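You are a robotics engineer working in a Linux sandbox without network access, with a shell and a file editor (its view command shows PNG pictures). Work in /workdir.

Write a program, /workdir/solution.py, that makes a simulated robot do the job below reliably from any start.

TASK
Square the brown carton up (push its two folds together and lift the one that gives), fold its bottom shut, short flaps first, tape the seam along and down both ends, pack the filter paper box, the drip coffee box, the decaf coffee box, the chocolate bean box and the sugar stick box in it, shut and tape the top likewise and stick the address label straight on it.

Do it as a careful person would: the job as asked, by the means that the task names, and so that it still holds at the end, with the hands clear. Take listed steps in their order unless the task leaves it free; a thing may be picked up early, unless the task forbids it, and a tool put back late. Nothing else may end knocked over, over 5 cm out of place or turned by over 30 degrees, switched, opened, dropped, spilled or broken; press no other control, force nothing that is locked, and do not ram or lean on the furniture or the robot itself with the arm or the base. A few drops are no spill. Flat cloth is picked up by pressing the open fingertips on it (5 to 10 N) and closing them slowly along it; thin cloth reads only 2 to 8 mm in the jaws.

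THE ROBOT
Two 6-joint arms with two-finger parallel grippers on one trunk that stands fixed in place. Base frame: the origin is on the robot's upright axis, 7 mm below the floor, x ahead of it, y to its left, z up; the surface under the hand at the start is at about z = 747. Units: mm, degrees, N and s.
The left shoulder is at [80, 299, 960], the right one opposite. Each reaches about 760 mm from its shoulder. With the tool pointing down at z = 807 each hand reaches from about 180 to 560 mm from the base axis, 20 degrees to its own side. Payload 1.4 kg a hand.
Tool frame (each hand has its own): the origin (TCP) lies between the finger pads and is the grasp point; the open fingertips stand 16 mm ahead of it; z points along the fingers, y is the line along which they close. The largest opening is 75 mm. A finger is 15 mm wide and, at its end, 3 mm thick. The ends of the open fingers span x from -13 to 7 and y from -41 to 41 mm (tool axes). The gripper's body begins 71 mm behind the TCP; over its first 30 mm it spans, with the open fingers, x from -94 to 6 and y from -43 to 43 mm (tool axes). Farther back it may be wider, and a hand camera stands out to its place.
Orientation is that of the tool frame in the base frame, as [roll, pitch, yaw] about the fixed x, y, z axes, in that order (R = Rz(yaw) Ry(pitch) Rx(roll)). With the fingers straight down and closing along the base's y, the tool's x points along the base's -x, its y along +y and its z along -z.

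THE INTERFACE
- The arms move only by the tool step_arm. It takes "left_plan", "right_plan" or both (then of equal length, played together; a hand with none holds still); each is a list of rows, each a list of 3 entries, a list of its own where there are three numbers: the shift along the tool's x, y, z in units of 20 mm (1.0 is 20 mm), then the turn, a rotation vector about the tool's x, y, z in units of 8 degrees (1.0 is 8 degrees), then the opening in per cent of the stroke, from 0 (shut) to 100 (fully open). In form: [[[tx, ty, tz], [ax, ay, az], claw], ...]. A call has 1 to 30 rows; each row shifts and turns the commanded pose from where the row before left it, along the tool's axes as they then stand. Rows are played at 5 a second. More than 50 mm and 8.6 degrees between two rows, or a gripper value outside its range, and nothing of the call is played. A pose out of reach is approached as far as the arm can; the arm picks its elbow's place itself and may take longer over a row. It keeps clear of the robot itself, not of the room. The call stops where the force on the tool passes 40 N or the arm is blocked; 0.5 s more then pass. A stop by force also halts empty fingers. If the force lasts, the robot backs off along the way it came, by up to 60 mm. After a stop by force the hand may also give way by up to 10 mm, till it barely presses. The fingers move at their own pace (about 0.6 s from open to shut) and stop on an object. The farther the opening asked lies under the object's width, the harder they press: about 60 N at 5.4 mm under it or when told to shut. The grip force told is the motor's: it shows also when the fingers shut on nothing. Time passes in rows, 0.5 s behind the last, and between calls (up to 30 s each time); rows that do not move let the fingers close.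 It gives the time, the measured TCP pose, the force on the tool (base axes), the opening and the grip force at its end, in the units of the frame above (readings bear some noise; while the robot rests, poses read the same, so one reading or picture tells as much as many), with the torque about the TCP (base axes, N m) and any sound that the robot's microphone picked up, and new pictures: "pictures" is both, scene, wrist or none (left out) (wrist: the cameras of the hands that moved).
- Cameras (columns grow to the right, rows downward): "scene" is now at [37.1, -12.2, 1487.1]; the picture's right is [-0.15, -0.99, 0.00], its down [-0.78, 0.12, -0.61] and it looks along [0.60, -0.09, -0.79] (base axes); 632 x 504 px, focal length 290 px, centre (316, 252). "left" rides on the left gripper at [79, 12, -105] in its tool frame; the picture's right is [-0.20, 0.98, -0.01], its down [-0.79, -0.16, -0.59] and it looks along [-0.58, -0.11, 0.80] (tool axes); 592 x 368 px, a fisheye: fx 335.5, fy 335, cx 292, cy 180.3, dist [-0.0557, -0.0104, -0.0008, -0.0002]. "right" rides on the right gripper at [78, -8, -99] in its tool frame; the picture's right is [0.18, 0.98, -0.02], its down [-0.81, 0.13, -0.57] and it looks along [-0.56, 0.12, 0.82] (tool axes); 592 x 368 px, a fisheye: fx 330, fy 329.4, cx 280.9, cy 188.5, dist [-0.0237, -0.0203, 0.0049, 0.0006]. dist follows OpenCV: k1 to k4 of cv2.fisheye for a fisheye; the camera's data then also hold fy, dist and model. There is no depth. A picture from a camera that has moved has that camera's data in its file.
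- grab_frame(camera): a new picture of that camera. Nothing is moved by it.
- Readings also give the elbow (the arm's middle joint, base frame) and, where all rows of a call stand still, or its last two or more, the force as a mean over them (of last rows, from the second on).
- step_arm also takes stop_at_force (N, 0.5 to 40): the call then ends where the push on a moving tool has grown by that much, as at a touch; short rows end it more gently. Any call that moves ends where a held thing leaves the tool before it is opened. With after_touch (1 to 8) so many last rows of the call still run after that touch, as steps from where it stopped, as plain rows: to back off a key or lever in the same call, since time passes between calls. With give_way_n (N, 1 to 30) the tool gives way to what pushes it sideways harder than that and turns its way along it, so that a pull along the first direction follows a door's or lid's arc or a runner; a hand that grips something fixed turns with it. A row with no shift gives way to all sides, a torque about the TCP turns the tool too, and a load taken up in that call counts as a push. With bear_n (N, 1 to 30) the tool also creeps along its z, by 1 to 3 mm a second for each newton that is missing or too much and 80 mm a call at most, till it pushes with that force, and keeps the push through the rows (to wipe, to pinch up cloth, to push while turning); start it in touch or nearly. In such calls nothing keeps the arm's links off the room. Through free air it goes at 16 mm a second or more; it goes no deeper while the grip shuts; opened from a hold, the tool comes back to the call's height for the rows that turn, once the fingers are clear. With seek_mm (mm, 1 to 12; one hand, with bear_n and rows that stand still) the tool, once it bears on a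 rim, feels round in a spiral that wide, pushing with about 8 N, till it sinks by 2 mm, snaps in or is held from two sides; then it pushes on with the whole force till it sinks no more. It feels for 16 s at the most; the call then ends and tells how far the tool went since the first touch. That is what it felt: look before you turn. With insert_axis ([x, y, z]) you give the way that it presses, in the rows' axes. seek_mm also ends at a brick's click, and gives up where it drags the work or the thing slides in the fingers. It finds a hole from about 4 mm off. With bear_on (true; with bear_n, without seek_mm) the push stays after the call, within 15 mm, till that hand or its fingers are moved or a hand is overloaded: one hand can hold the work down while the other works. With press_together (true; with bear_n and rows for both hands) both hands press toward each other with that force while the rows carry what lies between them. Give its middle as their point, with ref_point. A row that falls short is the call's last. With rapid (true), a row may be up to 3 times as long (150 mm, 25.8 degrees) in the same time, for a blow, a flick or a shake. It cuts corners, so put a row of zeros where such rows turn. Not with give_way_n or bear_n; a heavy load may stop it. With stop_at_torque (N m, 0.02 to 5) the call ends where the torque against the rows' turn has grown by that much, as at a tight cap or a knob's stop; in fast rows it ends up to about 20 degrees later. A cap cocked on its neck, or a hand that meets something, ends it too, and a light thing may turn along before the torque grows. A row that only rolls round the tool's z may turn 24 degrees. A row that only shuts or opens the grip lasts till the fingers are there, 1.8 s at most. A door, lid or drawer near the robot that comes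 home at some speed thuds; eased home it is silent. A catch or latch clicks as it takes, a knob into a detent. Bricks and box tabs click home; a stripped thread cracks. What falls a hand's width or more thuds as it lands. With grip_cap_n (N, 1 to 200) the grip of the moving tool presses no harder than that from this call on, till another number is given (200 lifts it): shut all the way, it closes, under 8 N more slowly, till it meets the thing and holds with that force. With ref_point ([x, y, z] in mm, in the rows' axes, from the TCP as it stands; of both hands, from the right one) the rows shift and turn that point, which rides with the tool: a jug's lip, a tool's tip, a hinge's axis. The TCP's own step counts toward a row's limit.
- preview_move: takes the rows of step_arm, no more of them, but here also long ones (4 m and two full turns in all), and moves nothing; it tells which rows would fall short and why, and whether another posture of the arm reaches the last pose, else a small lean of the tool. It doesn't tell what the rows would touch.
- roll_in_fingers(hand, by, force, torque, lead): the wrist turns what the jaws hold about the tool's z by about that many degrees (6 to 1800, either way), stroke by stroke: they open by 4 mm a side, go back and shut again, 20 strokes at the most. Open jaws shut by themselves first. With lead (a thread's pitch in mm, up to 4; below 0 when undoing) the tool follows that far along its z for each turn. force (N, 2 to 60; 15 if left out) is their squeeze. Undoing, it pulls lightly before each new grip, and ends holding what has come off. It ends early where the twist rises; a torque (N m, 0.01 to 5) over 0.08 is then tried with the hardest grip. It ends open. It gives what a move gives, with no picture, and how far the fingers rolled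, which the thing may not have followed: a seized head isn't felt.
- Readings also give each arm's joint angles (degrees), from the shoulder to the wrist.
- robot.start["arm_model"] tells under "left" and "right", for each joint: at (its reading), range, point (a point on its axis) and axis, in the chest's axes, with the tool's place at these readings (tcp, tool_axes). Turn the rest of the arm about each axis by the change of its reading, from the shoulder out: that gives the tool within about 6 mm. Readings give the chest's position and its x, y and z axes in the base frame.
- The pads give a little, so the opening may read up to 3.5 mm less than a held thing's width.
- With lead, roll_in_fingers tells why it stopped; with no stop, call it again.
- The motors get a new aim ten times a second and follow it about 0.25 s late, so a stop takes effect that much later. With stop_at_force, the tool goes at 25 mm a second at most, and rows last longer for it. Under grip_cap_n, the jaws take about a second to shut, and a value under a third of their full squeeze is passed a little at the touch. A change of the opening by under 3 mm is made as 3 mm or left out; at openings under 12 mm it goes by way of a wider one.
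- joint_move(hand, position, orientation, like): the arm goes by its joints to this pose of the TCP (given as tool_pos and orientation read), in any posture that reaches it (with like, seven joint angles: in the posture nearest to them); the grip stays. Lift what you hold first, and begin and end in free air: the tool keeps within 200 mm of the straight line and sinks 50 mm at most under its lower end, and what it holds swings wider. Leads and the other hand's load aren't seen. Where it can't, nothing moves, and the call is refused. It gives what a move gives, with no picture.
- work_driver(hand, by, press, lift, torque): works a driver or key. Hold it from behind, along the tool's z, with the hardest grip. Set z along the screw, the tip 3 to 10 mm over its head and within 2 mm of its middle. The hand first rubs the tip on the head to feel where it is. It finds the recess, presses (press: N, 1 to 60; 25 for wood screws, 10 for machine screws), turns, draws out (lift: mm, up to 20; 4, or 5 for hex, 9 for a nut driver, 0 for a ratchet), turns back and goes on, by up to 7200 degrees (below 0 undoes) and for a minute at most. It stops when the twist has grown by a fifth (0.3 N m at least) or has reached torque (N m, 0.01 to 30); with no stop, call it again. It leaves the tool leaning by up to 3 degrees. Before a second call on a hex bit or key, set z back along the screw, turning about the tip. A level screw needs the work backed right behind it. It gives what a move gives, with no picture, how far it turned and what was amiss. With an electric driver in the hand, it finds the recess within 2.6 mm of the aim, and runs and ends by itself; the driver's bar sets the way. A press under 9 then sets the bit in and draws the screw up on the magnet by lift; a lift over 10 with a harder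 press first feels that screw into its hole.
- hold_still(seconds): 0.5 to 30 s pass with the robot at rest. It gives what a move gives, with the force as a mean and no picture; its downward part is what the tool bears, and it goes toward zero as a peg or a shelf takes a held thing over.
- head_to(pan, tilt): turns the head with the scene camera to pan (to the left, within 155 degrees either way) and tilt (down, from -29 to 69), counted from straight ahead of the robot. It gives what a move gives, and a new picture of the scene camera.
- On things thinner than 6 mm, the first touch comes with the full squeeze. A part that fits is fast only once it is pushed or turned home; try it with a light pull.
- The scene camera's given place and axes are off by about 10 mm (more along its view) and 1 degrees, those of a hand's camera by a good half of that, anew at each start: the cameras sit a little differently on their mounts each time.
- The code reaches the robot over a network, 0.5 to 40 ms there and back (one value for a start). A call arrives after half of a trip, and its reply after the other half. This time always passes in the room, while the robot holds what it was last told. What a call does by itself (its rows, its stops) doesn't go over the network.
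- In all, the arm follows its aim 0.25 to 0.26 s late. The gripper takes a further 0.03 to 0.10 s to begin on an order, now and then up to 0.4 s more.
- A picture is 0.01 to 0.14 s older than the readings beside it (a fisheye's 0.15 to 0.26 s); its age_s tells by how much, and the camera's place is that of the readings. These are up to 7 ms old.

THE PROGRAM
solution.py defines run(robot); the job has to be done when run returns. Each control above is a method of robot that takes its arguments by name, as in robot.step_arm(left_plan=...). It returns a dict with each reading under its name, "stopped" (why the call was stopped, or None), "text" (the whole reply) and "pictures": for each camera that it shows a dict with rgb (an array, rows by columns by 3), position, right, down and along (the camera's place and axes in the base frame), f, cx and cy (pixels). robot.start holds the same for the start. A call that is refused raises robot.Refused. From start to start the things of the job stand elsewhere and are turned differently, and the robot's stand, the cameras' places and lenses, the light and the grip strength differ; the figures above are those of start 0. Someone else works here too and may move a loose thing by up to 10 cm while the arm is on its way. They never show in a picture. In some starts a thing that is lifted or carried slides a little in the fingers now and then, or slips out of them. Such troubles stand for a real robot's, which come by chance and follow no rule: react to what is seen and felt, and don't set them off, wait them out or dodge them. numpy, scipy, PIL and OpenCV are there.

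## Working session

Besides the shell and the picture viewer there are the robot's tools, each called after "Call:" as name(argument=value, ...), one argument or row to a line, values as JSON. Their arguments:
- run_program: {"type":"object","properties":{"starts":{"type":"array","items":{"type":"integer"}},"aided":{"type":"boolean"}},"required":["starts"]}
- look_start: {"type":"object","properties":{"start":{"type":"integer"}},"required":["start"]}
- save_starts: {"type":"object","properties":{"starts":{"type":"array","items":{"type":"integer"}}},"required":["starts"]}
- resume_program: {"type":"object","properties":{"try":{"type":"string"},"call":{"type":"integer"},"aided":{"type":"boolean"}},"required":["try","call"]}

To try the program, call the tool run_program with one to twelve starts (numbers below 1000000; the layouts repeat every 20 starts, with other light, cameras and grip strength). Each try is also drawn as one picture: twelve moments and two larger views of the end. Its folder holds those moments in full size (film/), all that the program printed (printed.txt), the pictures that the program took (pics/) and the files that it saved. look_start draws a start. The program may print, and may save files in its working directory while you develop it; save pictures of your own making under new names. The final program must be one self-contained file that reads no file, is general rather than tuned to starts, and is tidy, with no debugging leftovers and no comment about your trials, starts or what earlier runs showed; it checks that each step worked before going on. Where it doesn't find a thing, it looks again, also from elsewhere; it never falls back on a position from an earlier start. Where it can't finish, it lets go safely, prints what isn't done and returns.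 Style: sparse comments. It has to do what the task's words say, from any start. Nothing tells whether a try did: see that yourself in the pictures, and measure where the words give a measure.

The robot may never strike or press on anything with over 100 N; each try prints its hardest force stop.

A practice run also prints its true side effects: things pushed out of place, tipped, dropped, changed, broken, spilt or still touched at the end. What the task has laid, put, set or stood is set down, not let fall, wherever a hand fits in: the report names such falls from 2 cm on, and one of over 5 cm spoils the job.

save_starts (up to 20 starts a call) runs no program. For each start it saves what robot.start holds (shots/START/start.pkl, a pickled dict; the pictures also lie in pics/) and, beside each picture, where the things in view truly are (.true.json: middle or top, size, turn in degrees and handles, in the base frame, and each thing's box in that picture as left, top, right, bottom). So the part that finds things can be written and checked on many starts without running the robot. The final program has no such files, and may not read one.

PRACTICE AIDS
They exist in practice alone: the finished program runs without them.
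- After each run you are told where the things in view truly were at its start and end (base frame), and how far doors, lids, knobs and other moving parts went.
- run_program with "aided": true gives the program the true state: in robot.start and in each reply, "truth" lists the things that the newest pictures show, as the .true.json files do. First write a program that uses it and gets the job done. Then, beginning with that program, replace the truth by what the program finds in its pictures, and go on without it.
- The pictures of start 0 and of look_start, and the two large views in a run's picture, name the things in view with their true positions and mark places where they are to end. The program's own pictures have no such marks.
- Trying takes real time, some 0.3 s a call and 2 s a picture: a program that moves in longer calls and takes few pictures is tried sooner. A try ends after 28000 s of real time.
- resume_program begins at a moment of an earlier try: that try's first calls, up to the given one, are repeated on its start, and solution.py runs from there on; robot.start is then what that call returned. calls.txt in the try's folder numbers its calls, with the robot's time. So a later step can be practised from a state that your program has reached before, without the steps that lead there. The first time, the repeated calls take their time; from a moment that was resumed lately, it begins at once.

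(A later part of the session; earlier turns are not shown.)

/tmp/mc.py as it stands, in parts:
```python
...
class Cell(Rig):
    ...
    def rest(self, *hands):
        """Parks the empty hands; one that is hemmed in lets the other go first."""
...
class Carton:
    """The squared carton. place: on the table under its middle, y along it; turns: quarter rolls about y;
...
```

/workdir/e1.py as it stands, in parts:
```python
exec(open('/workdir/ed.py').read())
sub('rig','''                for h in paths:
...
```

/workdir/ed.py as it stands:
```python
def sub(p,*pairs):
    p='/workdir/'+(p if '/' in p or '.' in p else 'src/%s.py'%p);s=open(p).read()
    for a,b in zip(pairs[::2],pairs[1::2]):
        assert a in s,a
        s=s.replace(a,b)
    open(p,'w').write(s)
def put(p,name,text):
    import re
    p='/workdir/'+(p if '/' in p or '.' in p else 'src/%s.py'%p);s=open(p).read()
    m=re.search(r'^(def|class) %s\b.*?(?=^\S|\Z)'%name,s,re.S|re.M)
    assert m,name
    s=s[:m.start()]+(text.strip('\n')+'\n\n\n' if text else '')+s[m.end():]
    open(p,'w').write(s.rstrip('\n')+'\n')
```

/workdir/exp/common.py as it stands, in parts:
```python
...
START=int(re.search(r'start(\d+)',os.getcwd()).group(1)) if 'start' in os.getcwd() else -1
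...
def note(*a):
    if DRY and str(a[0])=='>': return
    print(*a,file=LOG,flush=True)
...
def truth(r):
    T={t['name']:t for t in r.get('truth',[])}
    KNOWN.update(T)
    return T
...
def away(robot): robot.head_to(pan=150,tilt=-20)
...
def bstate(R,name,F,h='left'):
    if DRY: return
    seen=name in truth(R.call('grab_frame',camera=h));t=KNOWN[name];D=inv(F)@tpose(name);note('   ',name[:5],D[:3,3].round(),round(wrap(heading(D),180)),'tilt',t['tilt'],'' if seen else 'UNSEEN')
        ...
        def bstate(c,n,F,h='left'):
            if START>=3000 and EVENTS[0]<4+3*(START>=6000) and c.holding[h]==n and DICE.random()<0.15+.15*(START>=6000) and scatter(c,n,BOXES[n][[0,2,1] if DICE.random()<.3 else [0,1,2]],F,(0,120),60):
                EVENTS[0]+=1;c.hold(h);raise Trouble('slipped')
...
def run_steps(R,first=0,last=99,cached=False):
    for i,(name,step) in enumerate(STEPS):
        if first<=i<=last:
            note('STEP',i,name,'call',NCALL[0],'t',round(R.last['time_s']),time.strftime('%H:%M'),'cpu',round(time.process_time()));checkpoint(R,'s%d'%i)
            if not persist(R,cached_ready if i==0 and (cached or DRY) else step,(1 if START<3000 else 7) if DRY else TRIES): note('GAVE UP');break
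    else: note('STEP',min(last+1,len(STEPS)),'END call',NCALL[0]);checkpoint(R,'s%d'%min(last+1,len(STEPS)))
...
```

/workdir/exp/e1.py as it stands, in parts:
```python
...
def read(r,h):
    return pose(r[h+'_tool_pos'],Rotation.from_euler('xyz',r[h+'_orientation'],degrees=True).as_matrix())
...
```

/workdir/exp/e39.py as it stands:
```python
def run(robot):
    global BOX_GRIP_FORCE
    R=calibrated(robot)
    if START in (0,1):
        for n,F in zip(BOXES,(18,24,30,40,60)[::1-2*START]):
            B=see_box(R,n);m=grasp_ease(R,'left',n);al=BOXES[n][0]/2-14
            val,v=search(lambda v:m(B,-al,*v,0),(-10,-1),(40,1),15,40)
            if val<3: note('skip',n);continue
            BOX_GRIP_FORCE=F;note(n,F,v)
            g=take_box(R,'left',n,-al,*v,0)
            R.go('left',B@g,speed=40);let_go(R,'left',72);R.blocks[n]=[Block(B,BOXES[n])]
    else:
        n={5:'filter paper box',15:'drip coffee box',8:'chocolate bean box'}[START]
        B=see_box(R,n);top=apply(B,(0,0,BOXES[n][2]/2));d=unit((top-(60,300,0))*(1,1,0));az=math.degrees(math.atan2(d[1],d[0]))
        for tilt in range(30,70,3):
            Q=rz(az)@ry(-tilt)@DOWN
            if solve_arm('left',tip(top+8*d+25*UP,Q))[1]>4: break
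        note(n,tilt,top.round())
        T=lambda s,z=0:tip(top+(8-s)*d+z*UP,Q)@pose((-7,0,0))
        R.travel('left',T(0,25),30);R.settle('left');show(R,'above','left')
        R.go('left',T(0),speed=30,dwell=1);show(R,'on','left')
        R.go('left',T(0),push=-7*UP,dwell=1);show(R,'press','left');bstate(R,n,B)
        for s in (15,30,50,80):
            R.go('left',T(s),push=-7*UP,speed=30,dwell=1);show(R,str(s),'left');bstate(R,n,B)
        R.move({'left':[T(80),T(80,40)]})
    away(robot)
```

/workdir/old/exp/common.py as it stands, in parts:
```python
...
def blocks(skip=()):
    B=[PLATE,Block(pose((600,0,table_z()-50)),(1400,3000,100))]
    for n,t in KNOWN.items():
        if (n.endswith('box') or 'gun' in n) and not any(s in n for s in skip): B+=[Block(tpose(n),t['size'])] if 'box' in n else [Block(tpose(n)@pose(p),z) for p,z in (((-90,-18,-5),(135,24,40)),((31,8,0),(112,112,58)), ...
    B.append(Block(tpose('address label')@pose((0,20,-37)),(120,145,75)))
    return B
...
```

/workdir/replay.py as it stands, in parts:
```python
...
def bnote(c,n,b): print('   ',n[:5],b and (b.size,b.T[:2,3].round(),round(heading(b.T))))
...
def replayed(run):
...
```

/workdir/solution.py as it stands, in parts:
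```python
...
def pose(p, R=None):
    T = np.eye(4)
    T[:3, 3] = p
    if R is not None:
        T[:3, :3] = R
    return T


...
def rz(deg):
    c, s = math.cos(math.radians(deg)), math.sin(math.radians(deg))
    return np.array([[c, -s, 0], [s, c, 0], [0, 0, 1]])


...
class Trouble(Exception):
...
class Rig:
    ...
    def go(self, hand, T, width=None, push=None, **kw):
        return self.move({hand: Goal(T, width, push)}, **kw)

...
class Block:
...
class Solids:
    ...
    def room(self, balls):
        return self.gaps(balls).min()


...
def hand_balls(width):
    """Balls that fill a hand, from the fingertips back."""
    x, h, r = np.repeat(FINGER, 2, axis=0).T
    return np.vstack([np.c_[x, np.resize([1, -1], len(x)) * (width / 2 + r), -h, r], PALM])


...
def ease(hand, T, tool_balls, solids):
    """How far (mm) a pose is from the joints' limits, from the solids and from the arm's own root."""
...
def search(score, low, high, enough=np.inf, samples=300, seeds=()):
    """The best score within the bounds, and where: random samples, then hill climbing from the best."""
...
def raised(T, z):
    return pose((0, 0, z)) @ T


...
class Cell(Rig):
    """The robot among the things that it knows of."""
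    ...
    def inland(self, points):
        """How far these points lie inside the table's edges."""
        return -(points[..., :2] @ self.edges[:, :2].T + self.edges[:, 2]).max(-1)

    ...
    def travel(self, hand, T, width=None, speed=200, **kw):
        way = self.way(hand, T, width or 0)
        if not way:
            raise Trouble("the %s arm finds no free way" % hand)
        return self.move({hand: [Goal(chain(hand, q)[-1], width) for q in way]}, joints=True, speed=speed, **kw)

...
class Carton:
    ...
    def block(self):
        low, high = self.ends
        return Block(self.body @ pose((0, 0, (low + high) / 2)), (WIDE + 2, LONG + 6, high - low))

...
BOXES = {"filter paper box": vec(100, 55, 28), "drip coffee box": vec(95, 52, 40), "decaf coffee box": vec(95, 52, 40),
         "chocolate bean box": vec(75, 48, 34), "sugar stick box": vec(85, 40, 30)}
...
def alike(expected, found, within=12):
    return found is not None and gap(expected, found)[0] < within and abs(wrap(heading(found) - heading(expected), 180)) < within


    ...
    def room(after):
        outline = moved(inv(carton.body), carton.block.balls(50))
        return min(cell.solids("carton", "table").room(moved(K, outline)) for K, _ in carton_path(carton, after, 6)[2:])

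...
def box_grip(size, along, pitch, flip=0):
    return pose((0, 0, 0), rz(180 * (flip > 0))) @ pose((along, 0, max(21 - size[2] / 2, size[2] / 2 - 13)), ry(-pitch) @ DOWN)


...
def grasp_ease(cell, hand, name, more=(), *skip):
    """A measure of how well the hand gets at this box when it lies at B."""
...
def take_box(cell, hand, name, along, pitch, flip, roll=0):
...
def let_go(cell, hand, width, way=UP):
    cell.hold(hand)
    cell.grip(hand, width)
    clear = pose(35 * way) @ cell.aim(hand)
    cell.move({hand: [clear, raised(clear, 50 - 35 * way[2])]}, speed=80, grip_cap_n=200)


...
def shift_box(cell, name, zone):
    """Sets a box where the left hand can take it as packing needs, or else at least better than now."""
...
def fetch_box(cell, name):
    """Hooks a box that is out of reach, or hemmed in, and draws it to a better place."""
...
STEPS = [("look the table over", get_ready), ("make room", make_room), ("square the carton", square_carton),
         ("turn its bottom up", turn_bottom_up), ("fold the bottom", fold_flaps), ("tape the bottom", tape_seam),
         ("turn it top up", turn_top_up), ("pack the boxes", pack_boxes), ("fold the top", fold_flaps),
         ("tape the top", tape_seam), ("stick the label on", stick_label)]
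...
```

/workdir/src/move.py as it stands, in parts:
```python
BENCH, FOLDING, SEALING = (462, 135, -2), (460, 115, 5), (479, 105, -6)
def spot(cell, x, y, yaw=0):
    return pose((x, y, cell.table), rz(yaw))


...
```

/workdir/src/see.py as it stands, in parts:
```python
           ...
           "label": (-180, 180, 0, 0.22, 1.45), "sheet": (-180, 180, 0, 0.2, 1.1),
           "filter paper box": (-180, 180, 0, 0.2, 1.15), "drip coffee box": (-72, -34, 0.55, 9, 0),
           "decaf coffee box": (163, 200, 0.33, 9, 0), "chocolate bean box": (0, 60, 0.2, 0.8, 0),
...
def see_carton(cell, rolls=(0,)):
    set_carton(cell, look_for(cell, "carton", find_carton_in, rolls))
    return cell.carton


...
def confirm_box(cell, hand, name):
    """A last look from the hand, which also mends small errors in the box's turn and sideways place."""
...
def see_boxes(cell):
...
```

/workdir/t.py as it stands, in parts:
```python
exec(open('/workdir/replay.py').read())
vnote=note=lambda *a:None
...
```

```bash
cd /workdir && cat > /tmp/r914.py <<'E'
exec(open('/workdir/replay.py').read())
c=replayed('118_start914');F='filter paper box'
c.carton=Carton(spot(c,*BENCH),3);c.taped=[True,False];c.rest()
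c.robot.queue=[423];see_carton(c);c.robot.queue=[424];see_boxes(c)
for far,close,hover in ((440,451,445),(449,451,458),(462,473,480),(471,473,480),(493,495,502),(513,515,522)):
    print('--',far);c.rest();c.robot.queue=[far,close];see_boxes(c);bnote(c,'->',c.blocks[F][0])
    if c.robot.queue and far>440: hover=467
    c.robot.queue=[hover];keep=dict(c.robot.r)
    try: confirm_box(c,'left',F);print('goes on')
    except Trouble as t: print(t)
    c.robot.r=keep;c.last=dict(keep)
E
python3 /tmp/r914.py 2>&1 | tail -48; grep -n "doubted" src/*.py
```

```text
    filte (array([100.,  28.,  55.]), array([614., 434.]), -54)
    -> (array([100.,  28.,  55.]), array([614., 434.]), -54)
  hover [-11. -25.] 67 0.87
the filter paper box is not where it was
-- 493
   [85. 40. 30.] 0.96 0.85 0.0
   [85. 30. 40.] 0.97 0.76 0.0
   [40. 30. 85.] 0.71 0.43 0.0
   [75. 48. 34.] 0.98 0.84 0.05
   [75. 34. 48.] 0.89 0.7 0.01
   [48. 34. 75.] 0.93 0.6 0.04
   [95. 52. 40.] 0.99 0.85 0.0
   [95. 40. 52.] 0.98 0.75 0.0
   [52. 40. 95.] 0.92 0.55 0.0
   [95. 52. 40.] 0.92 0.85 0.0
   [95. 40. 52.] 0.96 0.77 0.0
   [52. 40. 95.] 0.96 0.55 0.0
   [100.  55.  28.] 0.91 0.82 0.07
   [100.  28.  55.] 0.92 0.63 0.08
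   [ 55.  28. 100.] 0.74 0.42 0.15
    -> (array([100.,  55.,  28.]), array([628., 444.]), -54)
  hover [ 67. -34.] -1 0.84
the filter paper box is not where it was
-- 513
   [85. 40. 30.] 0.96 0.85 0.0
   [85. 30. 40.] 0.97 0.76 0.0
   [40. 30. 85.] 0.72 0.43 0.0
   [75. 48. 34.] 0.98 0.84 0.05
   [75. 34. 48.] 0.89 0.7 0.01
   [48. 34. 75.] 0.93 0.6 0.04
   [95. 52. 40.] 0.99 0.85 0.0
   [95. 40. 52.] 0.98 0.75 0.0
   [52. 40. 95.] 0.92 0.55 0.01
   [95. 52. 40.] 0.92 0.85 0.0
   [95. 40. 52.] 0.96 0.77 0.0
   [52. 40. 95.] 0.95 0.55 0.01
   [100.  55.  28.] 0.9 0.82 0.07
   [100.  28.  55.] 0.93 0.63 0.07
   [ 55.  28. 100.] 0.74 0.42 0.17
  close filte 0.87
    filte (array([100.,  55.,  28.]), array([629., 444.]), -53)
   [100.  55.  28.] [626. 445. -48.] 0.95 9079
   [100.  28.  55.] [615. 435. -53.] 0.86 9203
   [ 55.  28. 100.] [570. 399. -65.] 0.29 3974
    filte (array([100.,  28.,  55.]), array([615., 435.]), -53)
    -> (array([100.,  28.,  55.]), array([615., 435.]), -53)
  hover [-13. -27.] 69 0.84
the filter paper box is not where it was
src/boxes.py:89:        cell.doubted = B
src/plan.py:187:        self.gun_grip = self.label_grip = self.taken_at = self.doubted = self.lost_over_carton = None
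src/see.py:393:    """The arms may hinder a last look, so a place that a clear look has since borne out is not doubted again."""
src/see.py:394:    if not seen_there and not alike(place, cell.doubted, 4):
src/see.py:395:        cell.doubted = place
src/see.py:515:            if block and (surety < 0.8 or block.size[2] > BOXES[name][2] or alike(block.T, cell.doubted)):
src/see.py:519:                if block and alike(block.T, cell.doubted):
src/see.py:520:                    cell.doubted = block.T
```

```bash
cd /workdir && python3 - <<'E'
exec(open('/workdir/ed.py').read())
sub('see','or alike(block.T, cell.doubted)):','or alike(block.T, cell.doubted, 30)):')
sub('see','if block and alike(block.T, cell.doubted):','if block and alike(block.T, cell.doubted, 30):')
E
python3 /tmp/r914.py 2>&1 | grep -v "^   \[" | sed -n 4,16p
cat > exp/xprop.py <<'E'
def prop(R):
    N=list(BOXES);name,turn={900:(N[0],0),909:(N[1],0),912:(N[0],90),913:(N[3],0),918:(N[2],90),904:(N[4],0)}[START];R.victim=name
    see_boxes(R);size=BOXES[name];B=R.blocks[name][0].T
    measure,solids,balls=grasp_ease(R,'left',name),R.solids(name),hand_balls(size[1]+18);found=[]
    for under in N:
        if under==name: continue
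        U=R.blocks[under][0]
        for k in range(4):
            half=U.size[k%2]/2+size[0 if turn else 1]/2
            G=U.T@pose((0,0,0),rz(90*k))@pose((half-(14 if turn else 15),0,U.size[2]/2+size[2]/2+2),rz(90+turn))
            low=Block(raised(G,-U.size[2]),size+(30,30,0)).balls(20)
            if R.solids(name,under,'table').room(low)<0 or R.inland(low).min()<20: continue
            def score(v): return min(measure(B,*v[:3]),*(ease('left',raised(G@box_grip(size,v[0],v[1],v[3]),z),balls,solids) for z in (0,50)))
            found.append((*search(score,(-15,-25,-1,-1),(15,48,1,1),10,60),G,under))
    value,v,G,under=max(found,key=lambda f:min(f[0],10)+BOXES[f[3]][2]/10);note('prop',name,'on',under,turn,round(value));T=G@box_grip(size,v[0],v[1],v[3])
    take_box(R,'left',name,*v[:3]);R.travel('left',raised(T,50),speed=100);R.go('left',T,speed=25,dwell=1)
    let_go(R,'left',size[1]+18);R.blocks[name]=[Block(G,size)];bstate(R,name,G)
def recover(R):
    see_boxes(R);b=R.blocks[R.victim][0];bstate(R,R.victim,b.T)
    if not shift_box(R,R.victim,[Block(b.T,(20,20,200))]):
        note('no shift',fetch_box(R,R.victim));raise Trouble('no shift')
    see_boxes(R)
    for n in BOXES: bstate(R,n,R.blocks[n][0].T)
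def run(robot):
    R=Cell(robot);truth(robot.start)
    STEPS[2:2]=[('prop',prop),('recover',recover)]
    try: run_steps(R,0,3)
    except Exception: note('CRASH',traceback.format_exc()[-900:])
    away(robot)
E
cat $(for f in $(cat src/ORDER); do echo src/$f.py; done) exp/common.py exp/xprop.py > solution.py; python3 lint.py solution.py; sed 's/}\[START\]/}[900]/' solution.py > /tmp/xp.py; SOL=/tmp/xp.py python3 dry.py 892 | tail -8
```

```text
  hover [ 34. -19.] 34 0.67
the filter paper box is not where it was
-- 449
  close filte 0.88
    filte (array([100.,  55.,  28.]), array([628., 443.]), -53)
    filte (array([100.,  28.,  55.]), array([615., 434.]), -55)
    -> (array([100.,  28.,  55.]), array([615., 434.]), -55)
  hover [-12. -24.] 66 0.88
goes on
-- 462
  close filte 0.88
    filte (array([100.,  55.,  28.]), array([629., 444.]), -53)
    filte (array([100.,  28.,  55.]), array([614., 434.]), -54)
left []
STEP 2 prop call 50 t 108 09:30 cpu 20
prop filter paper box on drip coffee box 0 8
STEP 3 recover call 60 t 126 09:30 cpu 21
shift filter paper box left 0 12 [ 0. 14. -0. 11.] [337. 418.  20.]
STEP 4 END call 70
STEP 4 END call 70
dry ok
```

Call:
run_program(
  starts=[900,904,909,912,913,918],
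  aided=true,
)

```text
start 900: the program ran to its end; ended at 273 s after 171 calls; force stops 0; side effects: none; picture: runs/120_start900/film.png
truly, at the start (base frame, mm): brown carton middle [436.0, 54.0, 736.0], turned -94.0 degrees; filter paper box middle [618.0, 102.0, 748.0], turned 123.0 degrees; brown carton inside top [392.0, 57.0, 813.0], turned -94.0 degrees; drip coffee box middle [556.0, 224.0, 754.0], turned -10.0 degrees; decaf coffee box middle [620.0, 367.0, 754.0], turned 90.0 degrees; chocolate bean box middle [439.0, 298.0, 751.0], turned 178.0 degrees; sugar stick box middle [324.0, 360.0, 749.0], turned 8.0 degrees; address label middle [374.0, -428.0, 810.0], turned -94.0 degrees; brown carton back bottom flap middle [338.0, -90.0, 745.0], turned to 0.0 degrees (shut 90.0, open 0.0); brown carton back wall middle [427.0, -95.0, 745.0], turned to 178.0 degrees (shut 90.0, open 0.0); brown carton front bottom flap middle [348.0, 60.0, 736.0], turned to 0.0 degrees (shut 90.0, open 0.0); brown carton left bottom flap middle [354.0, 95.0, 743.0], turned to 0.0 degrees (shut 90.0, open 0.0); brown carton back top flap middle [516.0, -101.0, 745.0], turned to 0.0 degrees (shut 90.0, open 0.0); brown carton left wall middle [439.0, 89.0, 743.0], turned to 2.0 degrees (shut 90.0, open 0.0); red tape gun middle [468.0, -283.0, 763.0], turned 6.0 degrees; brown carton front top flap middle [525.0, 49.0, 736.0], turned to 0.0 degrees (shut 90.0, open 0.0)
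truly, at the end (base frame, mm): 
truly, parts that move: brown carton back bottom flap turns from 90 (shut) to 0 (open) degrees: 0 at the start, 0 to 0 on the way, 0 at the end; brown carton back wall turns from 90 (shut) to 0 (open) degrees: 178 at the start, 178 to 178 on the way, 178 at the end; brown carton front bottom flap turns from 90 (shut) to 0 (open) degrees: 0 at the start, 0 to 0 on the way, 0 at the end; brown carton left bottom flap turns from 90 (shut) to 0 (open) degrees: 0 at the start, 0 to 0 on the way, 0 at the end; brown carton back top flap turns from 90 (shut) to 0 (open) degrees: 0 at the start, 0 to 0 on the way, 0 at the end; brown carton left wall turns from 90 (shut) to 0 (open) degrees: 2 at the start, 2 to 2 on the way, 2 at the end; brown carton front top flap turns from 90 (shut) to 0 (open) degrees: 0 at the start, 0 to 0 on the way, 0 at the end; brown carton left top flap turns from 90 (shut) to 0 (open) degrees: 0 at the start, 0 to 0 on the way, 0 at the end

start 904: the program ran to its end; ended at 241 s after 147 calls; force stops 0; side effects: none; picture: runs/120_start904/film.png
truly, at the start (base frame, mm): brown carton middle [341.0, 190.0, 733.0], turned -76.0 degrees; filter paper box middle [581.0, 535.0, 745.0], turned -145.0 degrees; brown carton inside top [297.0, 180.0, 809.0], turned -76.0 degrees; drip coffee box middle [589.0, 383.0, 751.0], turned 47.0 degrees; decaf coffee box middle [331.0, 420.0, 751.0], turned 13.0 degrees; chocolate bean box middle [456.0, 446.0, 748.0], turned -18.0 degrees; sugar stick box middle [461.0, 378.0, 746.0], turned 176.0 degrees; address label middle [306.0, -327.0, 806.0], turned -80.0 degrees; brown carton back bottom flap middle [291.0, 23.0, 742.0], turned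 to 0.0 degrees (shut 90.0, open 0.0); brown carton back wall middle [377.0, 45.0, 742.0], turned to 178.0 degrees (shut 90.0, open 0.0); brown carton front bottom flap middle [254.0, 169.0, 733.0], turned to 0.0 degrees (shut 90.0, open 0.0); brown carton left bottom flap middle [250.0, 204.0, 739.0], turned to 0.0 degrees (shut 90.0, open 0.0); brown carton back top flap middle [463.0, 66.0, 742.0], turned to 0.0 degrees (shut 90.0, open 0.0); brown carton left wall middle [332.0, 224.0, 739.0], turned to 2.0 degrees (shut 90.0, open 0.0); brown carton front top flap middle [427.0, 212.0, 733.0], turned to 0.0 degrees (shut 90.0, open 0.0); red tape gun middle [466.0, -151.0, 760.0], turned -11.0 degrees
truly, at the end (base frame, mm): brown carton middle [386.0, 225.0, 733.0], turned -74.0 degrees; filter paper box middle [581.0, 535.0, 745.0], turned -145.0 degrees; brown carton inside top [343.0, 212.0, 809.0], turned -74.0 degrees; drip coffee box middle [589.0, 383.0, 751.0], turned 47.0 degrees; decaf coffee box middle [455.0, 531.0, 751.0], turned -2.0 degrees; chocolate bean box middle [456.0, 446.0, 748.0], turned -18.0 degrees; sugar stick box middle [348.0, 417.0, 746.0], turned 158.0 degrees; address label middle [306.0, -327.0, 806.0], turned -80.0 degrees; label feeder middle [338.0, -322.0, 768.0], turned -80.0 degrees; roast sample tin middle [417.0, -635.0, 762.0], turned -89.0 degrees; brown carton left bottom flap middle [295.0, 235.0, 739.0], turned to 0.0 degrees (shut 90.0, open 0.0); brown carton left wall middle [376.0, 259.0, 739.0], turned to 2.0 degrees (shut 90.0, open 0.0); roast sample tin middle [418.0, -710.0, 762.0], turned -89.0 degrees; brown carton front bottom flap middle [301.0, 200.0, 733.0], turned to 0.0 degrees (shut 90.0,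 open 0.0); brown carton left top flap middle [458.0, 282.0, 739.0], turned to 0.0 degrees (shut 90.0, open 0.0); roast sample tin middle [419.0, -785.0, 762.0], turned -89.0 degrees
truly, parts that move: brown carton back bottom flap turns from 90 (shut) to 0 (open) degrees: 0 at the start, 0 to 0 on the way, 0 at the end; brown carton back wall turns from 90 (shut) to 0 (open) degrees: 178 at the start, 178 to 178 on the way, 178 at the end; brown carton front bottom flap turns from 90 (shut) to 0 (open) degrees: 0 at the start, 0 to 0 on the way, 0 at the end; brown carton left bottom flap turns from 90 (shut) to 0 (open) degrees: 0 at the start, 0 to 0 on the way, 0 at the end; brown carton back top flap turns from 90 (shut) to 0 (open) degrees: 0 at the start, 0 to 0 on the way, 0 at the end; brown carton left wall turns from 90 (shut) to 0 (open) degrees: 2 at the start, 2 to 2 on the way, 2 at the end; brown carton front top flap turns from 90 (shut) to 0 (open) degrees: 0 at the start, 0 to 0 on the way, 0 at the end; brown carton left top flap turns from 90 (shut) to 0 (open) degrees: 0 at the start, 0 to 0 on the way, 0 at the end

start 909: the program ran to its end; ended at 332 s after 199 calls; force stops 0; side effects: none; picture: runs/120_start909/film.png
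truly, at the start (base frame, mm): brown carton middle [366.0, 93.0, 750.0], turned -99.0 degrees; filter paper box middle [404.0, 397.0, 762.0], turned -178.0 degrees; brown carton inside top [322.0, 100.0, 826.0], turned -99.0 degrees; drip coffee box middle [315.0, 480.0, 768.0], turned -75.0 degrees; decaf coffee box middle [260.0, 307.0, 768.0], turned -156.0 degrees; chocolate bean box middle [590.0, 344.0, 765.0], turned 56.0 degrees; sugar stick box middle [449.0, 294.0, 763.0], turned -65.0 degrees; address label middle [419.0, -400.0, 823.0], turned -72.0 degrees; brown carton back bottom flap middle [255.0, -41.0, 759.0], turned to 0.0 degrees (shut 90.0, open 0.0); brown carton back wall middle [342.0, -55.0, 759.0], turned to 178.0 degrees (shut 90.0, open 0.0); brown carton right bottom flap middle [253.0, -76.0, 752.0], turned to -0.0 degrees (shut 90.0, open 0.0); brown carton front bottom flap middle [278.0, 107.0, 750.0], turned to 0.0 degrees (shut 90.0, open 0.0); brown carton left bottom flap middle [288.0, 141.0, 756.0], turned to 0.0 degrees (shut 90.0, open 0.0); brown carton back top flap middle [430.0, -69.0, 759.0], turned to 0.0 degrees (shut 90.0, open 0.0); brown carton left wall middle [372.0, 128.0, 756.0], turned to 2.0 degrees (shut 90.0, open 0.0); brown carton front top flap middle [454.0, 79.0, 750.0], turned to 0.0 degrees (shut 90.0, open 0.0)
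truly, at the end (base frame, mm): 
truly, parts that move: brown carton back bottom flap turns from 90 (shut) to 0 (open) degrees: 0 at the start, 0 to 0 on the way, 0 at the end; brown carton back wall turns from 90 (shut) to 0 (open) degrees: 178 at the start, 178 to 178 on the way, 178 at the end; brown carton right bottom flap turns from 90 (shut) to 0 (open) degrees: -0 at the start, -0 to -0 on the way, -0 at the end; brown carton front bottom flap turns from 90 (shut) to 0 (open) degrees: 0 at the start, 0 to 0 on the way, 0 at the end; brown carton left bottom flap turns from 90 (shut) to 0 (open) degrees: 0 at the start, 0 to 0 on the way, 0 at the end; brown carton back top flap turns from 90 (shut) to 0 (open) degrees: 0 at the start, 0 to 0 on the way, 0 at the end; brown carton left wall turns from 90 (shut) to 0 (open) degrees: 2 at the start, 2 to 2 on the way, 2 at the end; brown carton front top flap turns from 90 (shut) to 0 (open) degrees: 0 at the start, 0 to 0 on the way, 0 at the end

start 912: the program ran to its end; ended at 322 s after 197 calls; force stops 0; side effects: none; picture: runs/120_start912/film.png
truly, at the start (base frame, mm): brown carton middle [280.0, 79.0, 744.0], turned -79.0 degrees; filter paper box middle [360.0, 432.0, 757.0], turned 28.0 degrees; brown carton inside top [236.0, 70.0, 821.0], turned -79.0 degrees; drip coffee box middle [377.0, 313.0, 763.0], turned -94.0 degrees; decaf coffee box middle [478.0, 166.0, 763.0], turned 111.0 degrees; chocolate bean box middle [286.0, 245.0, 760.0], turned -6.0 degrees; sugar stick box middle [580.0, 259.0, 758.0], turned -60.0 degrees; address label middle [305.0, -480.0, 818.0], turned -111.0 degrees; brown carton back wall middle [310.0, -68.0, 754.0], turned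 to 178.0 degrees (shut 90.0, open 0.0); brown carton back bottom flap middle [223.0, -86.0, 754.0], turned to 0.0 degrees (shut 90.0, open 0.0); brown carton back top flap middle [397.0, -51.0, 754.0], turned to 0.0 degrees (shut 90.0, open 0.0); brown carton front bottom flap middle [193.0, 61.0, 744.0], turned to 0.0 degrees (shut 90.0, open 0.0); brown carton left wall middle [273.0, 113.0, 751.0], turned to 2.0 degrees (shut 90.0, open 0.0); brown carton left bottom flap middle [190.0, 96.0, 751.0], turned to 0.0 degrees (shut 90.0, open 0.0); brown carton front top flap middle [367.0, 96.0, 744.0], turned to 0.0 degrees (shut 90.0, open 0.0); brown carton left top flap middle [356.0, 130.0, 751.0], turned to 0.0 degrees (shut 90.0, open 0.0)
truly, at the end (base frame, mm): brown carton middle [399.0, 109.0, 744.0], turned -83.0 degrees; filter paper box middle [336.0, 436.0, 757.0], turned -84.0 degrees; drip coffee box middle [485.0, 350.0, 763.0], turned -179.0 degrees; decaf coffee box middle [562.0, 452.0, 763.0], turned -89.0 degrees; chocolate bean box middle [459.0, 459.0, 760.0], turned -69.0 degrees; sugar stick box middle [373.0, 345.0, 758.0], turned 4.0 degrees; address label middle [305.0, -480.0, 818.0], turned -111.0 degrees; label feeder middle [336.0, -492.0, 780.0], turned -111.0 degrees; red tape gun middle [381.0, -294.0, 772.0], turned -15.0 degrees; slate coaster middle [361.0, 719.0, 747.0], turned -28.0 degrees; roast sample tin middle [292.0, -781.0, 774.0], turned -94.0 degrees; brown carton left bottom flap middle [310.0, 132.0, 751.0], turned to 0.0 degrees (shut 90.0, open 0.0); roast sample tin middle [287.0, -856.0, 774.0], turned -94.0 degrees
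truly, parts that move: brown carton back wall turns from 90 (shut) to 0 (open) degrees: 178 at the start, 178 to 178 on the way, 178 at the end; brown carton back bottom flap turns from 90 (shut) to 0 (open) degrees: 0 at the start, 0 to 0 on the way, 0 at the end; brown carton back top flap turns from 90 (shut) to 0 (open) degrees: 0 at the start, 0 to 0 on the way, 0 at the end; brown carton front bottom flap turns from 90 (shut) to 0 (open) degrees: 0 at the start, 0 to 0 on the way, 0 at the end; brown carton left wall turns from 90 (shut) to 0 (open) degrees: 2 at the start, 2 to 2 on the way, 2 at the end; brown carton left bottom flap turns from 90 (shut) to 0 (open) degrees: 0 at the start, 0 to 0 on the way, 0 at the end; brown carton front top flap turns from 90 (shut) to 0 (open) degrees: 0 at the start, 0 to 0 on the way, 0 at the end; brown carton left top flap turns from 90 (shut) to 0 (open) degrees: 0 at the start, 0 to 0 on the way, 0 at the end
Trouble: the filter paper box is not where it was.

start 913: the program ran to its end; ended at 381 s after 210 calls; force stops 0; side effects: none; picture: runs/120_start913/film.png
truly, at the start (base frame, mm): brown carton middle [428.0, 175.0, 748.0], turned -72.0 degrees; filter paper box middle [425.0, 499.0, 760.0], turned -152.0 degrees; brown carton inside top [385.0, 161.0, 824.0], turned -72.0 degrees; drip coffee box middle [292.0, 434.0, 766.0], turned -10.0 degrees; decaf coffee box middle [433.0, 380.0, 766.0], turned 36.0 degrees; chocolate bean box middle [568.0, 323.0, 763.0], turned 143.0 degrees; sugar stick box middle [235.0, 265.0, 761.0], turned 68.0 degrees; address label middle [380.0, -372.0, 821.0], turned -72.0 degrees; brown carton back bottom flap middle [390.0, 5.0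, 757.0], turned to 0.0 degrees (shut 90.0, open 0.0); brown carton front bottom flap middle [343.0, 148.0, 748.0], turned to 0.0 degrees (shut 90.0, open 0.0); brown carton left bottom flap middle [336.0, 182.0, 754.0], turned to 0.0 degrees (shut 90.0, open 0.0); brown carton back wall middle [474.0, 33.0, 757.0], turned to 178.0 degrees (shut 90.0, open 0.0); brown carton left wall middle [417.0, 208.0, 754.0], turned to 2.0 degrees (shut 90.0, open 0.0); slate coaster middle [364.0, 815.0, 750.0], turned -13.0 degrees; red tape gun middle [466.0, -186.0, 775.0], turned 15.0 degrees; brown carton back top flap middle [559.0, 60.0, 757.0], turned to 0.0 degrees (shut 90.0, open 0.0)
truly, at the end (base frame, mm): brown carton middle [402.0, 190.0, 748.0], turned -74.0 degrees; filter paper box middle [425.0, 499.0, 760.0], turned -152.0 degrees; drip coffee box middle [292.0, 434.0, 766.0], turned -10.0 degrees; decaf coffee box middle [482.0, 442.0, 766.0], turned 28.0 degrees; chocolate bean box middle [515.0, 405.0, 770.0], turned -150.0 degrees; sugar stick box middle [602.0, 400.0, 761.0], turned 128.0 degrees; address label middle [380.0, -372.0, 821.0], turned -72.0 degrees; label feeder middle [412.0, -362.0, 783.0], turned -72.0 degrees; roast sample tin middle [416.0, -670.0, 777.0], turned -86.0 degrees; brown carton left bottom flap middle [311.0, 200.0, 754.0], turned to 0.0 degrees (shut 90.0, open 0.0); brown carton left wall middle [393.0, 224.0, 754.0], turned to 2.0 degrees (shut 90.0, open 0.0); roast sample tin middle [421.0, -745.0, 777.0], turned -86.0 degrees; brown carton front bottom flap middle [317.0, 165.0, 748.0], turned to 0.0 degrees (shut 90.0, open 0.0); brown carton left top flap middle [474.0, 247.0, 754.0], turned to 0.0 degrees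 (shut 90.0, open 0.0); slate coaster middle [364.0, 815.0, 750.0], turned -13.0 degrees
truly, parts that move: brown carton back bottom flap turns from 90 (shut) to 0 (open) degrees: 0 at the start, 0 to 0 on the way, 0 at the end; brown carton front bottom flap turns from 90 (shut) to 0 (open) degrees: 0 at the start, 0 to 0 on the way, 0 at the end; brown carton left bottom flap turns from 90 (shut) to 0 (open) degrees: 0 at the start, 0 to 0 on the way, 0 at the end; brown carton back wall turns from 90 (shut) to 0 (open) degrees: 178 at the start, 178 to 178 on the way, 178 at the end; brown carton left wall turns from 90 (shut) to 0 (open) degrees: 2 at the start, 2 to 2 on the way, 2 at the end; brown carton back top flap turns from 90 (shut) to 0 (open) degrees: 0 at the start, 0 to 0 on the way, 0 at the end; brown carton front top flap turns from 90 (shut) to 0 (open) degrees: 0 at the start, 0 to 0 on the way, 0 at the end; brown carton left top flap turns from 90 (shut) to 0 (open) degrees: 0 at the start, 0 to 0 on the way, 0 at the end
Trouble: the chocolate bean box is not where it was.
Trouble: no shift.
Trouble: no shift.
Trouble: no shift.
Trouble: no shift.
Trouble: no shift.

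start 918: the program ran to its end; ended at 288 s after 178 calls; force stops 0; side effects: none; picture: runs/120_start918/film.png
truly, at the start (base frame, mm): brown carton middle [433.0, 101.0, 737.0], turned -99.0 degrees; filter paper box middle [270.0, 292.0, 749.0], turned -4.0 degrees; brown carton inside top [389.0, 108.0, 813.0], turned -99.0 degrees; drip coffee box middle [602.0, 326.0, 755.0], turned -34.0 degrees; decaf coffee box middle [404.0, 416.0, 755.0], turned -22.0 degrees; chocolate bean box middle [243.0, 152.0, 752.0], turned -4.0 degrees; sugar stick box middle [464.0, 303.0, 750.0], turned 2.0 degrees; address label middle [332.0, -408.0, 810.0], turned -88.0 degrees; brown carton back bottom flap middle [322.0, -33.0, 746.0], turned to 0.0 degrees (shut 90.0, open 0.0); brown carton back wall middle [409.0, -47.0, 746.0], turned to 178.0 degrees (shut 90.0, open 0.0); brown carton front bottom flap middle [345.0, 115.0, 737.0], turned to 0.0 degrees (shut 90.0, open 0.0); brown carton left bottom flap middle [355.0, 149.0, 743.0], turned to 0.0 degrees (shut 90.0, open 0.0); brown carton back top flap middle [497.0, -61.0, 746.0], turned to 0.0 degrees (shut 90.0, open 0.0); red tape gun middle [346.0, -264.0, 764.0], turned 20.0 degrees; brown carton left wall middle [439.0, 136.0, 743.0], turned to 2.0 degrees (shut 90.0, open 0.0); brown carton front top flap middle [521.0, 87.0, 737.0], turned to 0.0 degrees (shut 90.0, open 0.0)
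truly, at the end (base frame, mm): brown carton middle [394.0, 146.0, 737.0], turned -78.0 degrees; filter paper box middle [422.0, 502.0, 749.0], turned -16.0 degrees; drip coffee box middle [517.0, 342.0, 755.0], turned 0.0 degrees; decaf coffee box middle [402.0, 404.0, 755.0], turned 63.0 degrees; chocolate bean box middle [309.0, 467.0, 752.0], turned 81.0 degrees; sugar stick box middle [604.0, 433.0, 750.0], turned 23.0 degrees; address label middle [332.0, -408.0, 810.0], turned -88.0 degrees; label feeder middle [365.0, -407.0, 772.0], turned -88.0 degrees; roast sample tin middle [332.0, -721.0, 766.0], turned -90.0 degrees; red tape gun middle [346.0, -264.0, 764.0], turned 20.0 degrees; slate coaster middle [295.0, 764.0, 739.0], turned 31.0 degrees; riser knob middle [422.0, -716.0, 744.0], turned -90.0 degrees; roast sample tin middle [332.0, -796.0, 766.0], turned -90.0 degrees; brown carton left bottom flap middle [303.0, 162.0, 743.0], turned to 0.0 degrees (shut 90.0, open 0.0); size sign middle [477.0, 723.0, 770.0], turned -44.0 degrees; riser post middle [507.0, -723.0, 796.0], turned -90.0 degrees
truly, parts that move: brown carton back bottom flap turns from 90 (shut) to 0 (open) degrees: 0 at the start, 0 to 0 on the way, 0 at the end; brown carton back wall turns from 90 (shut) to 0 (open) degrees: 178 at the start, 178 to 178 on the way, 178 at the end; brown carton front bottom flap turns from 90 (shut) to 0 (open) degrees: 0 at the start, 0 to 0 on the way, 0 at the end; brown carton left bottom flap turns from 90 (shut) to 0 (open) degrees: 0 at the start, 0 to 0 on the way, 0 at the end; brown carton back top flap turns from 90 (shut) to 0 (open) degrees: 0 at the start, 0 to 0 on the way, 0 at the end; brown carton left wall turns from 90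 (shut) to 0 (open) degrees: 2 at the start, 2 to 2 on the way, 2 at the end; brown carton front top flap turns from 90 (shut) to 0 (open) degrees: 0 at the start, 0 to 0 on the way, 0 at the end; brown carton left top flap turns from 90 (shut) to 0 (open) degrees: 0 at the start, 0 to 0 on the way, 0 at the end
```

```bash
cd /workdir; for s in 900 904 909 912 913 918; do echo == $s; sed -n '/STEP 2/,$p' runs/120_start$s/log.txt | grep -v "STEP" | cut -c1-110 | head -$([ $s = 913 ] && echo 40 || echo 14) | tr '\n' '|' | sed 's/  */ /g'; echo; done; ls runs/120_start913/pics/*.png | tail -32 | xargs -n1 basename | tr '\n' ' '
```

```text
== 900
prop filter paper box on drip coffee box 0 7| hover [-0. -1.] 1 1.0| filte [-3. 2. -1.] 0 tilt 0 | filte [ -0. -25. -30.] 0 tilt 90 | close drip 0.68| err 139 [-8. -2.] 1 40.0 tilt 0| err 143 [-3. -2.] 0 40.0 tilt 0| close filte 0.9| err 143 [ 2. -2.] 0 55.0 tilt 90| err 147 [-0. -2.] 0 55.0 tilt 90| filte [ 0. 2. -1.] 0 tilt 90 |shift filter paper box left 0 10 [ 0. 15. -0. 4.] [501. 467. -86.]| hover [3. 0.] 0 1.0| filte [ 4. 2. -1.] 0 tilt 94 |
== 904
prop sugar stick box on drip coffee box 0 8| hover [5. 3.] -2 1.0| sugar [2. 0. 2.] 1 tilt 1 | sugar [ 2. -26. -36.] 10 tilt 90 | close sugar 0.91| err 119 [-0. -1.] 1 40.0 tilt 90| err 123 [-1. -1.] 1 40.0 tilt 90| sugar [-1. -1. 1.] -1 tilt 90 |shift sugar stick box left 0 11 [-26. 42. -1. 1.] [342. 405. -26.]| hover [1. 0.] -1 1.0| sugar [ 3. -1. 1.] 0 tilt 91 | sugar [ 0. 14. 1.] 4 tilt 0 | filte [-0. -1. 1.] 1 tilt 0 | drip [2. 0. 1.] 2 tilt 0 |
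== 909
prop drip coffee box on decaf coffee box 0 6| hover [-2. 0.] 1 1.0| drip [-2. 0. -1.] 0 tilt 1 | drip [ -2. -24. -37.] 0 tilt 90 | close decaf 0.54| err 168 [-0. -1.] -1 40.0 tilt 0| err 172 [-0. 0.] 1 40.0 tilt 0| close drip 0.97| err 172 [ 1. -1.] 0 52.0 tilt 90| err 176 [-1. 3.] -1 52.0 tilt 90| drip [ 1. -3. -1.] 1 tilt 90 |shift drip coffee box left 0 9 [ 4. 1. -1. 0.] [442. 358. 11.]| hover [ 2. -1.] 1 1.0| drip [ 4. -1. -0.] 1 tilt 91 |
== 912
prop filter paper box on drip coffee box 90 12| hover [-2. 1.] 1 0.99| filte [ 1. -0. 1.] 1 tilt 0 | filte [ -7. -1. -21.] -2 tilt 27 | close filte 0.66| err 156 [0. 8.] -8 28.0 tilt 27| err 160 [1. 0.] 4 28.0 tilt 27| filte [-1. -0. 21.] -4 tilt 27 |shift filter paper box left 0 11 [-26. 37. -0. 5.] [278. 342. 87.]| hover [63. -2.] 44 0.88|TROUBLE the filter paper box is not where it was recover:3170 shift_box:2425 take_box:2339 confirm_box:1447| close filte 0.65| err 169 [-1. 10.] -9 28.0 tilt 26| err 173 [ 1. -6.] 8 28.0 tilt 26|
== 913
prop chocolate bean box on decaf coffee box 0 8| hover [29. 1.] 11 0.75|TROUBLE the chocolate bean box is not where it was prop:3166 take_box:2339 confirm_box:1447 confirm:1375| close choco 0.97| err 135 [-3. 1.] 1 34.0 tilt 0| err 139 [-2. 0.] 0 34.0 tilt 0|prop chocolate bean box on decaf coffee box 0 8| hover [29. 2.] 12 0.75| choco [-1. 0. -0.] 0 tilt 1 | choco [ -0. -13. -36.] -1 tilt 90 | close choco 0.75| err 156 [-13. -8.] -1 34.0 tilt 90| err 160 [-2. -2.] -2 48.0 tilt 90| choco [-2. -2. -1.] 2 tilt 90 |fetch chocolate bean box -48 -44 [ 3. 9.7 24.9 5. -64.3] [516. 405.] 28| hover [ 2. -4.] 1 0.95| choco [-1. 0. -1.] 2 tilt 90 |no shift True|TROUBLE no shift recover:3171| close sugar 0.78| err 170 [1. 3.] -1 30.0 tilt 0| err 174 [ 2. -3.] 0 30.0 tilt 0| close choco 0.72| err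 174 [-12. -8.] 2 34.0 tilt 90| err 178 [-1. -2.] -1 48.0 tilt 90| choco [-1. -2. -1.] 1 tilt 90 |fetch chocolate bean box -49 -49 [ 0.3 5. -50. 5. 106.4] [511. 405.] 28|no shift False|TROUBLE no shift recover:3171| close sugar 0.77| err 180 [1. 2.] -1 30.0 tilt 0| err 184 [ 1. -4.] -1 30.0 tilt 0| close choco 0.72| err 184 [-12. -8.] 1 34.0 tilt 90| err 188 [-2. -2.] -1 48.0 tilt 90| choco [-2. -2. -1.] 1 tilt 90 |fetch chocolate bean box -49 -50 [ 0.4 5. -2.6 5. 71.5] [511. 406.] 28|no shift False|TROUBLE no shift recover:3171| close sugar 0.78|
== 918
prop decaf coffee box on drip coffee box 90 19| hover [0. 1.] -1 1.0| decaf [ 3. -2. -1.] 0 tilt 2 | decaf [-19. -4. -26.] 3 tilt 26 | close decaf 0.75| err 153 [-4. 7.] -2 40.0 tilt 26| err 157 [3. 5.] 0 40.0 tilt 26| decaf [-3. -5. 16.] 0 tilt 26 |shift decaf coffee box left 0 12 [-0. 30. -1. 1.] [402. 405. 70.]| hover [4. 3.] 18 0.89| decaf [ 1. -2. 16.] -6 tilt 24 | decaf [-1. -0. -2.] -7 tilt 0 | filte [ 0. -3. -2.] 0 tilt 0 | drip [ 2. -1. -2.] -2 tilt 0 |
142_scene.png 148_scene.png 149_scene.png 150_scene.png 153_left.png 157_scene.png 159_left.png 167_left.png 171_left.png 177_left.png 180_scene.png 182_left.png 185_left.png 189_left.png 191_left.png 195_scene.png 197_left.png 201_left.png 204_left.png 206_scene.png 208_left.png 212_left.png 215_left.png 217_scene.png 219_left.png 223_left.png 226_left.png 227_scene.png 229_left.png 233_left.png 236_left.png 237_scene.png 
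```

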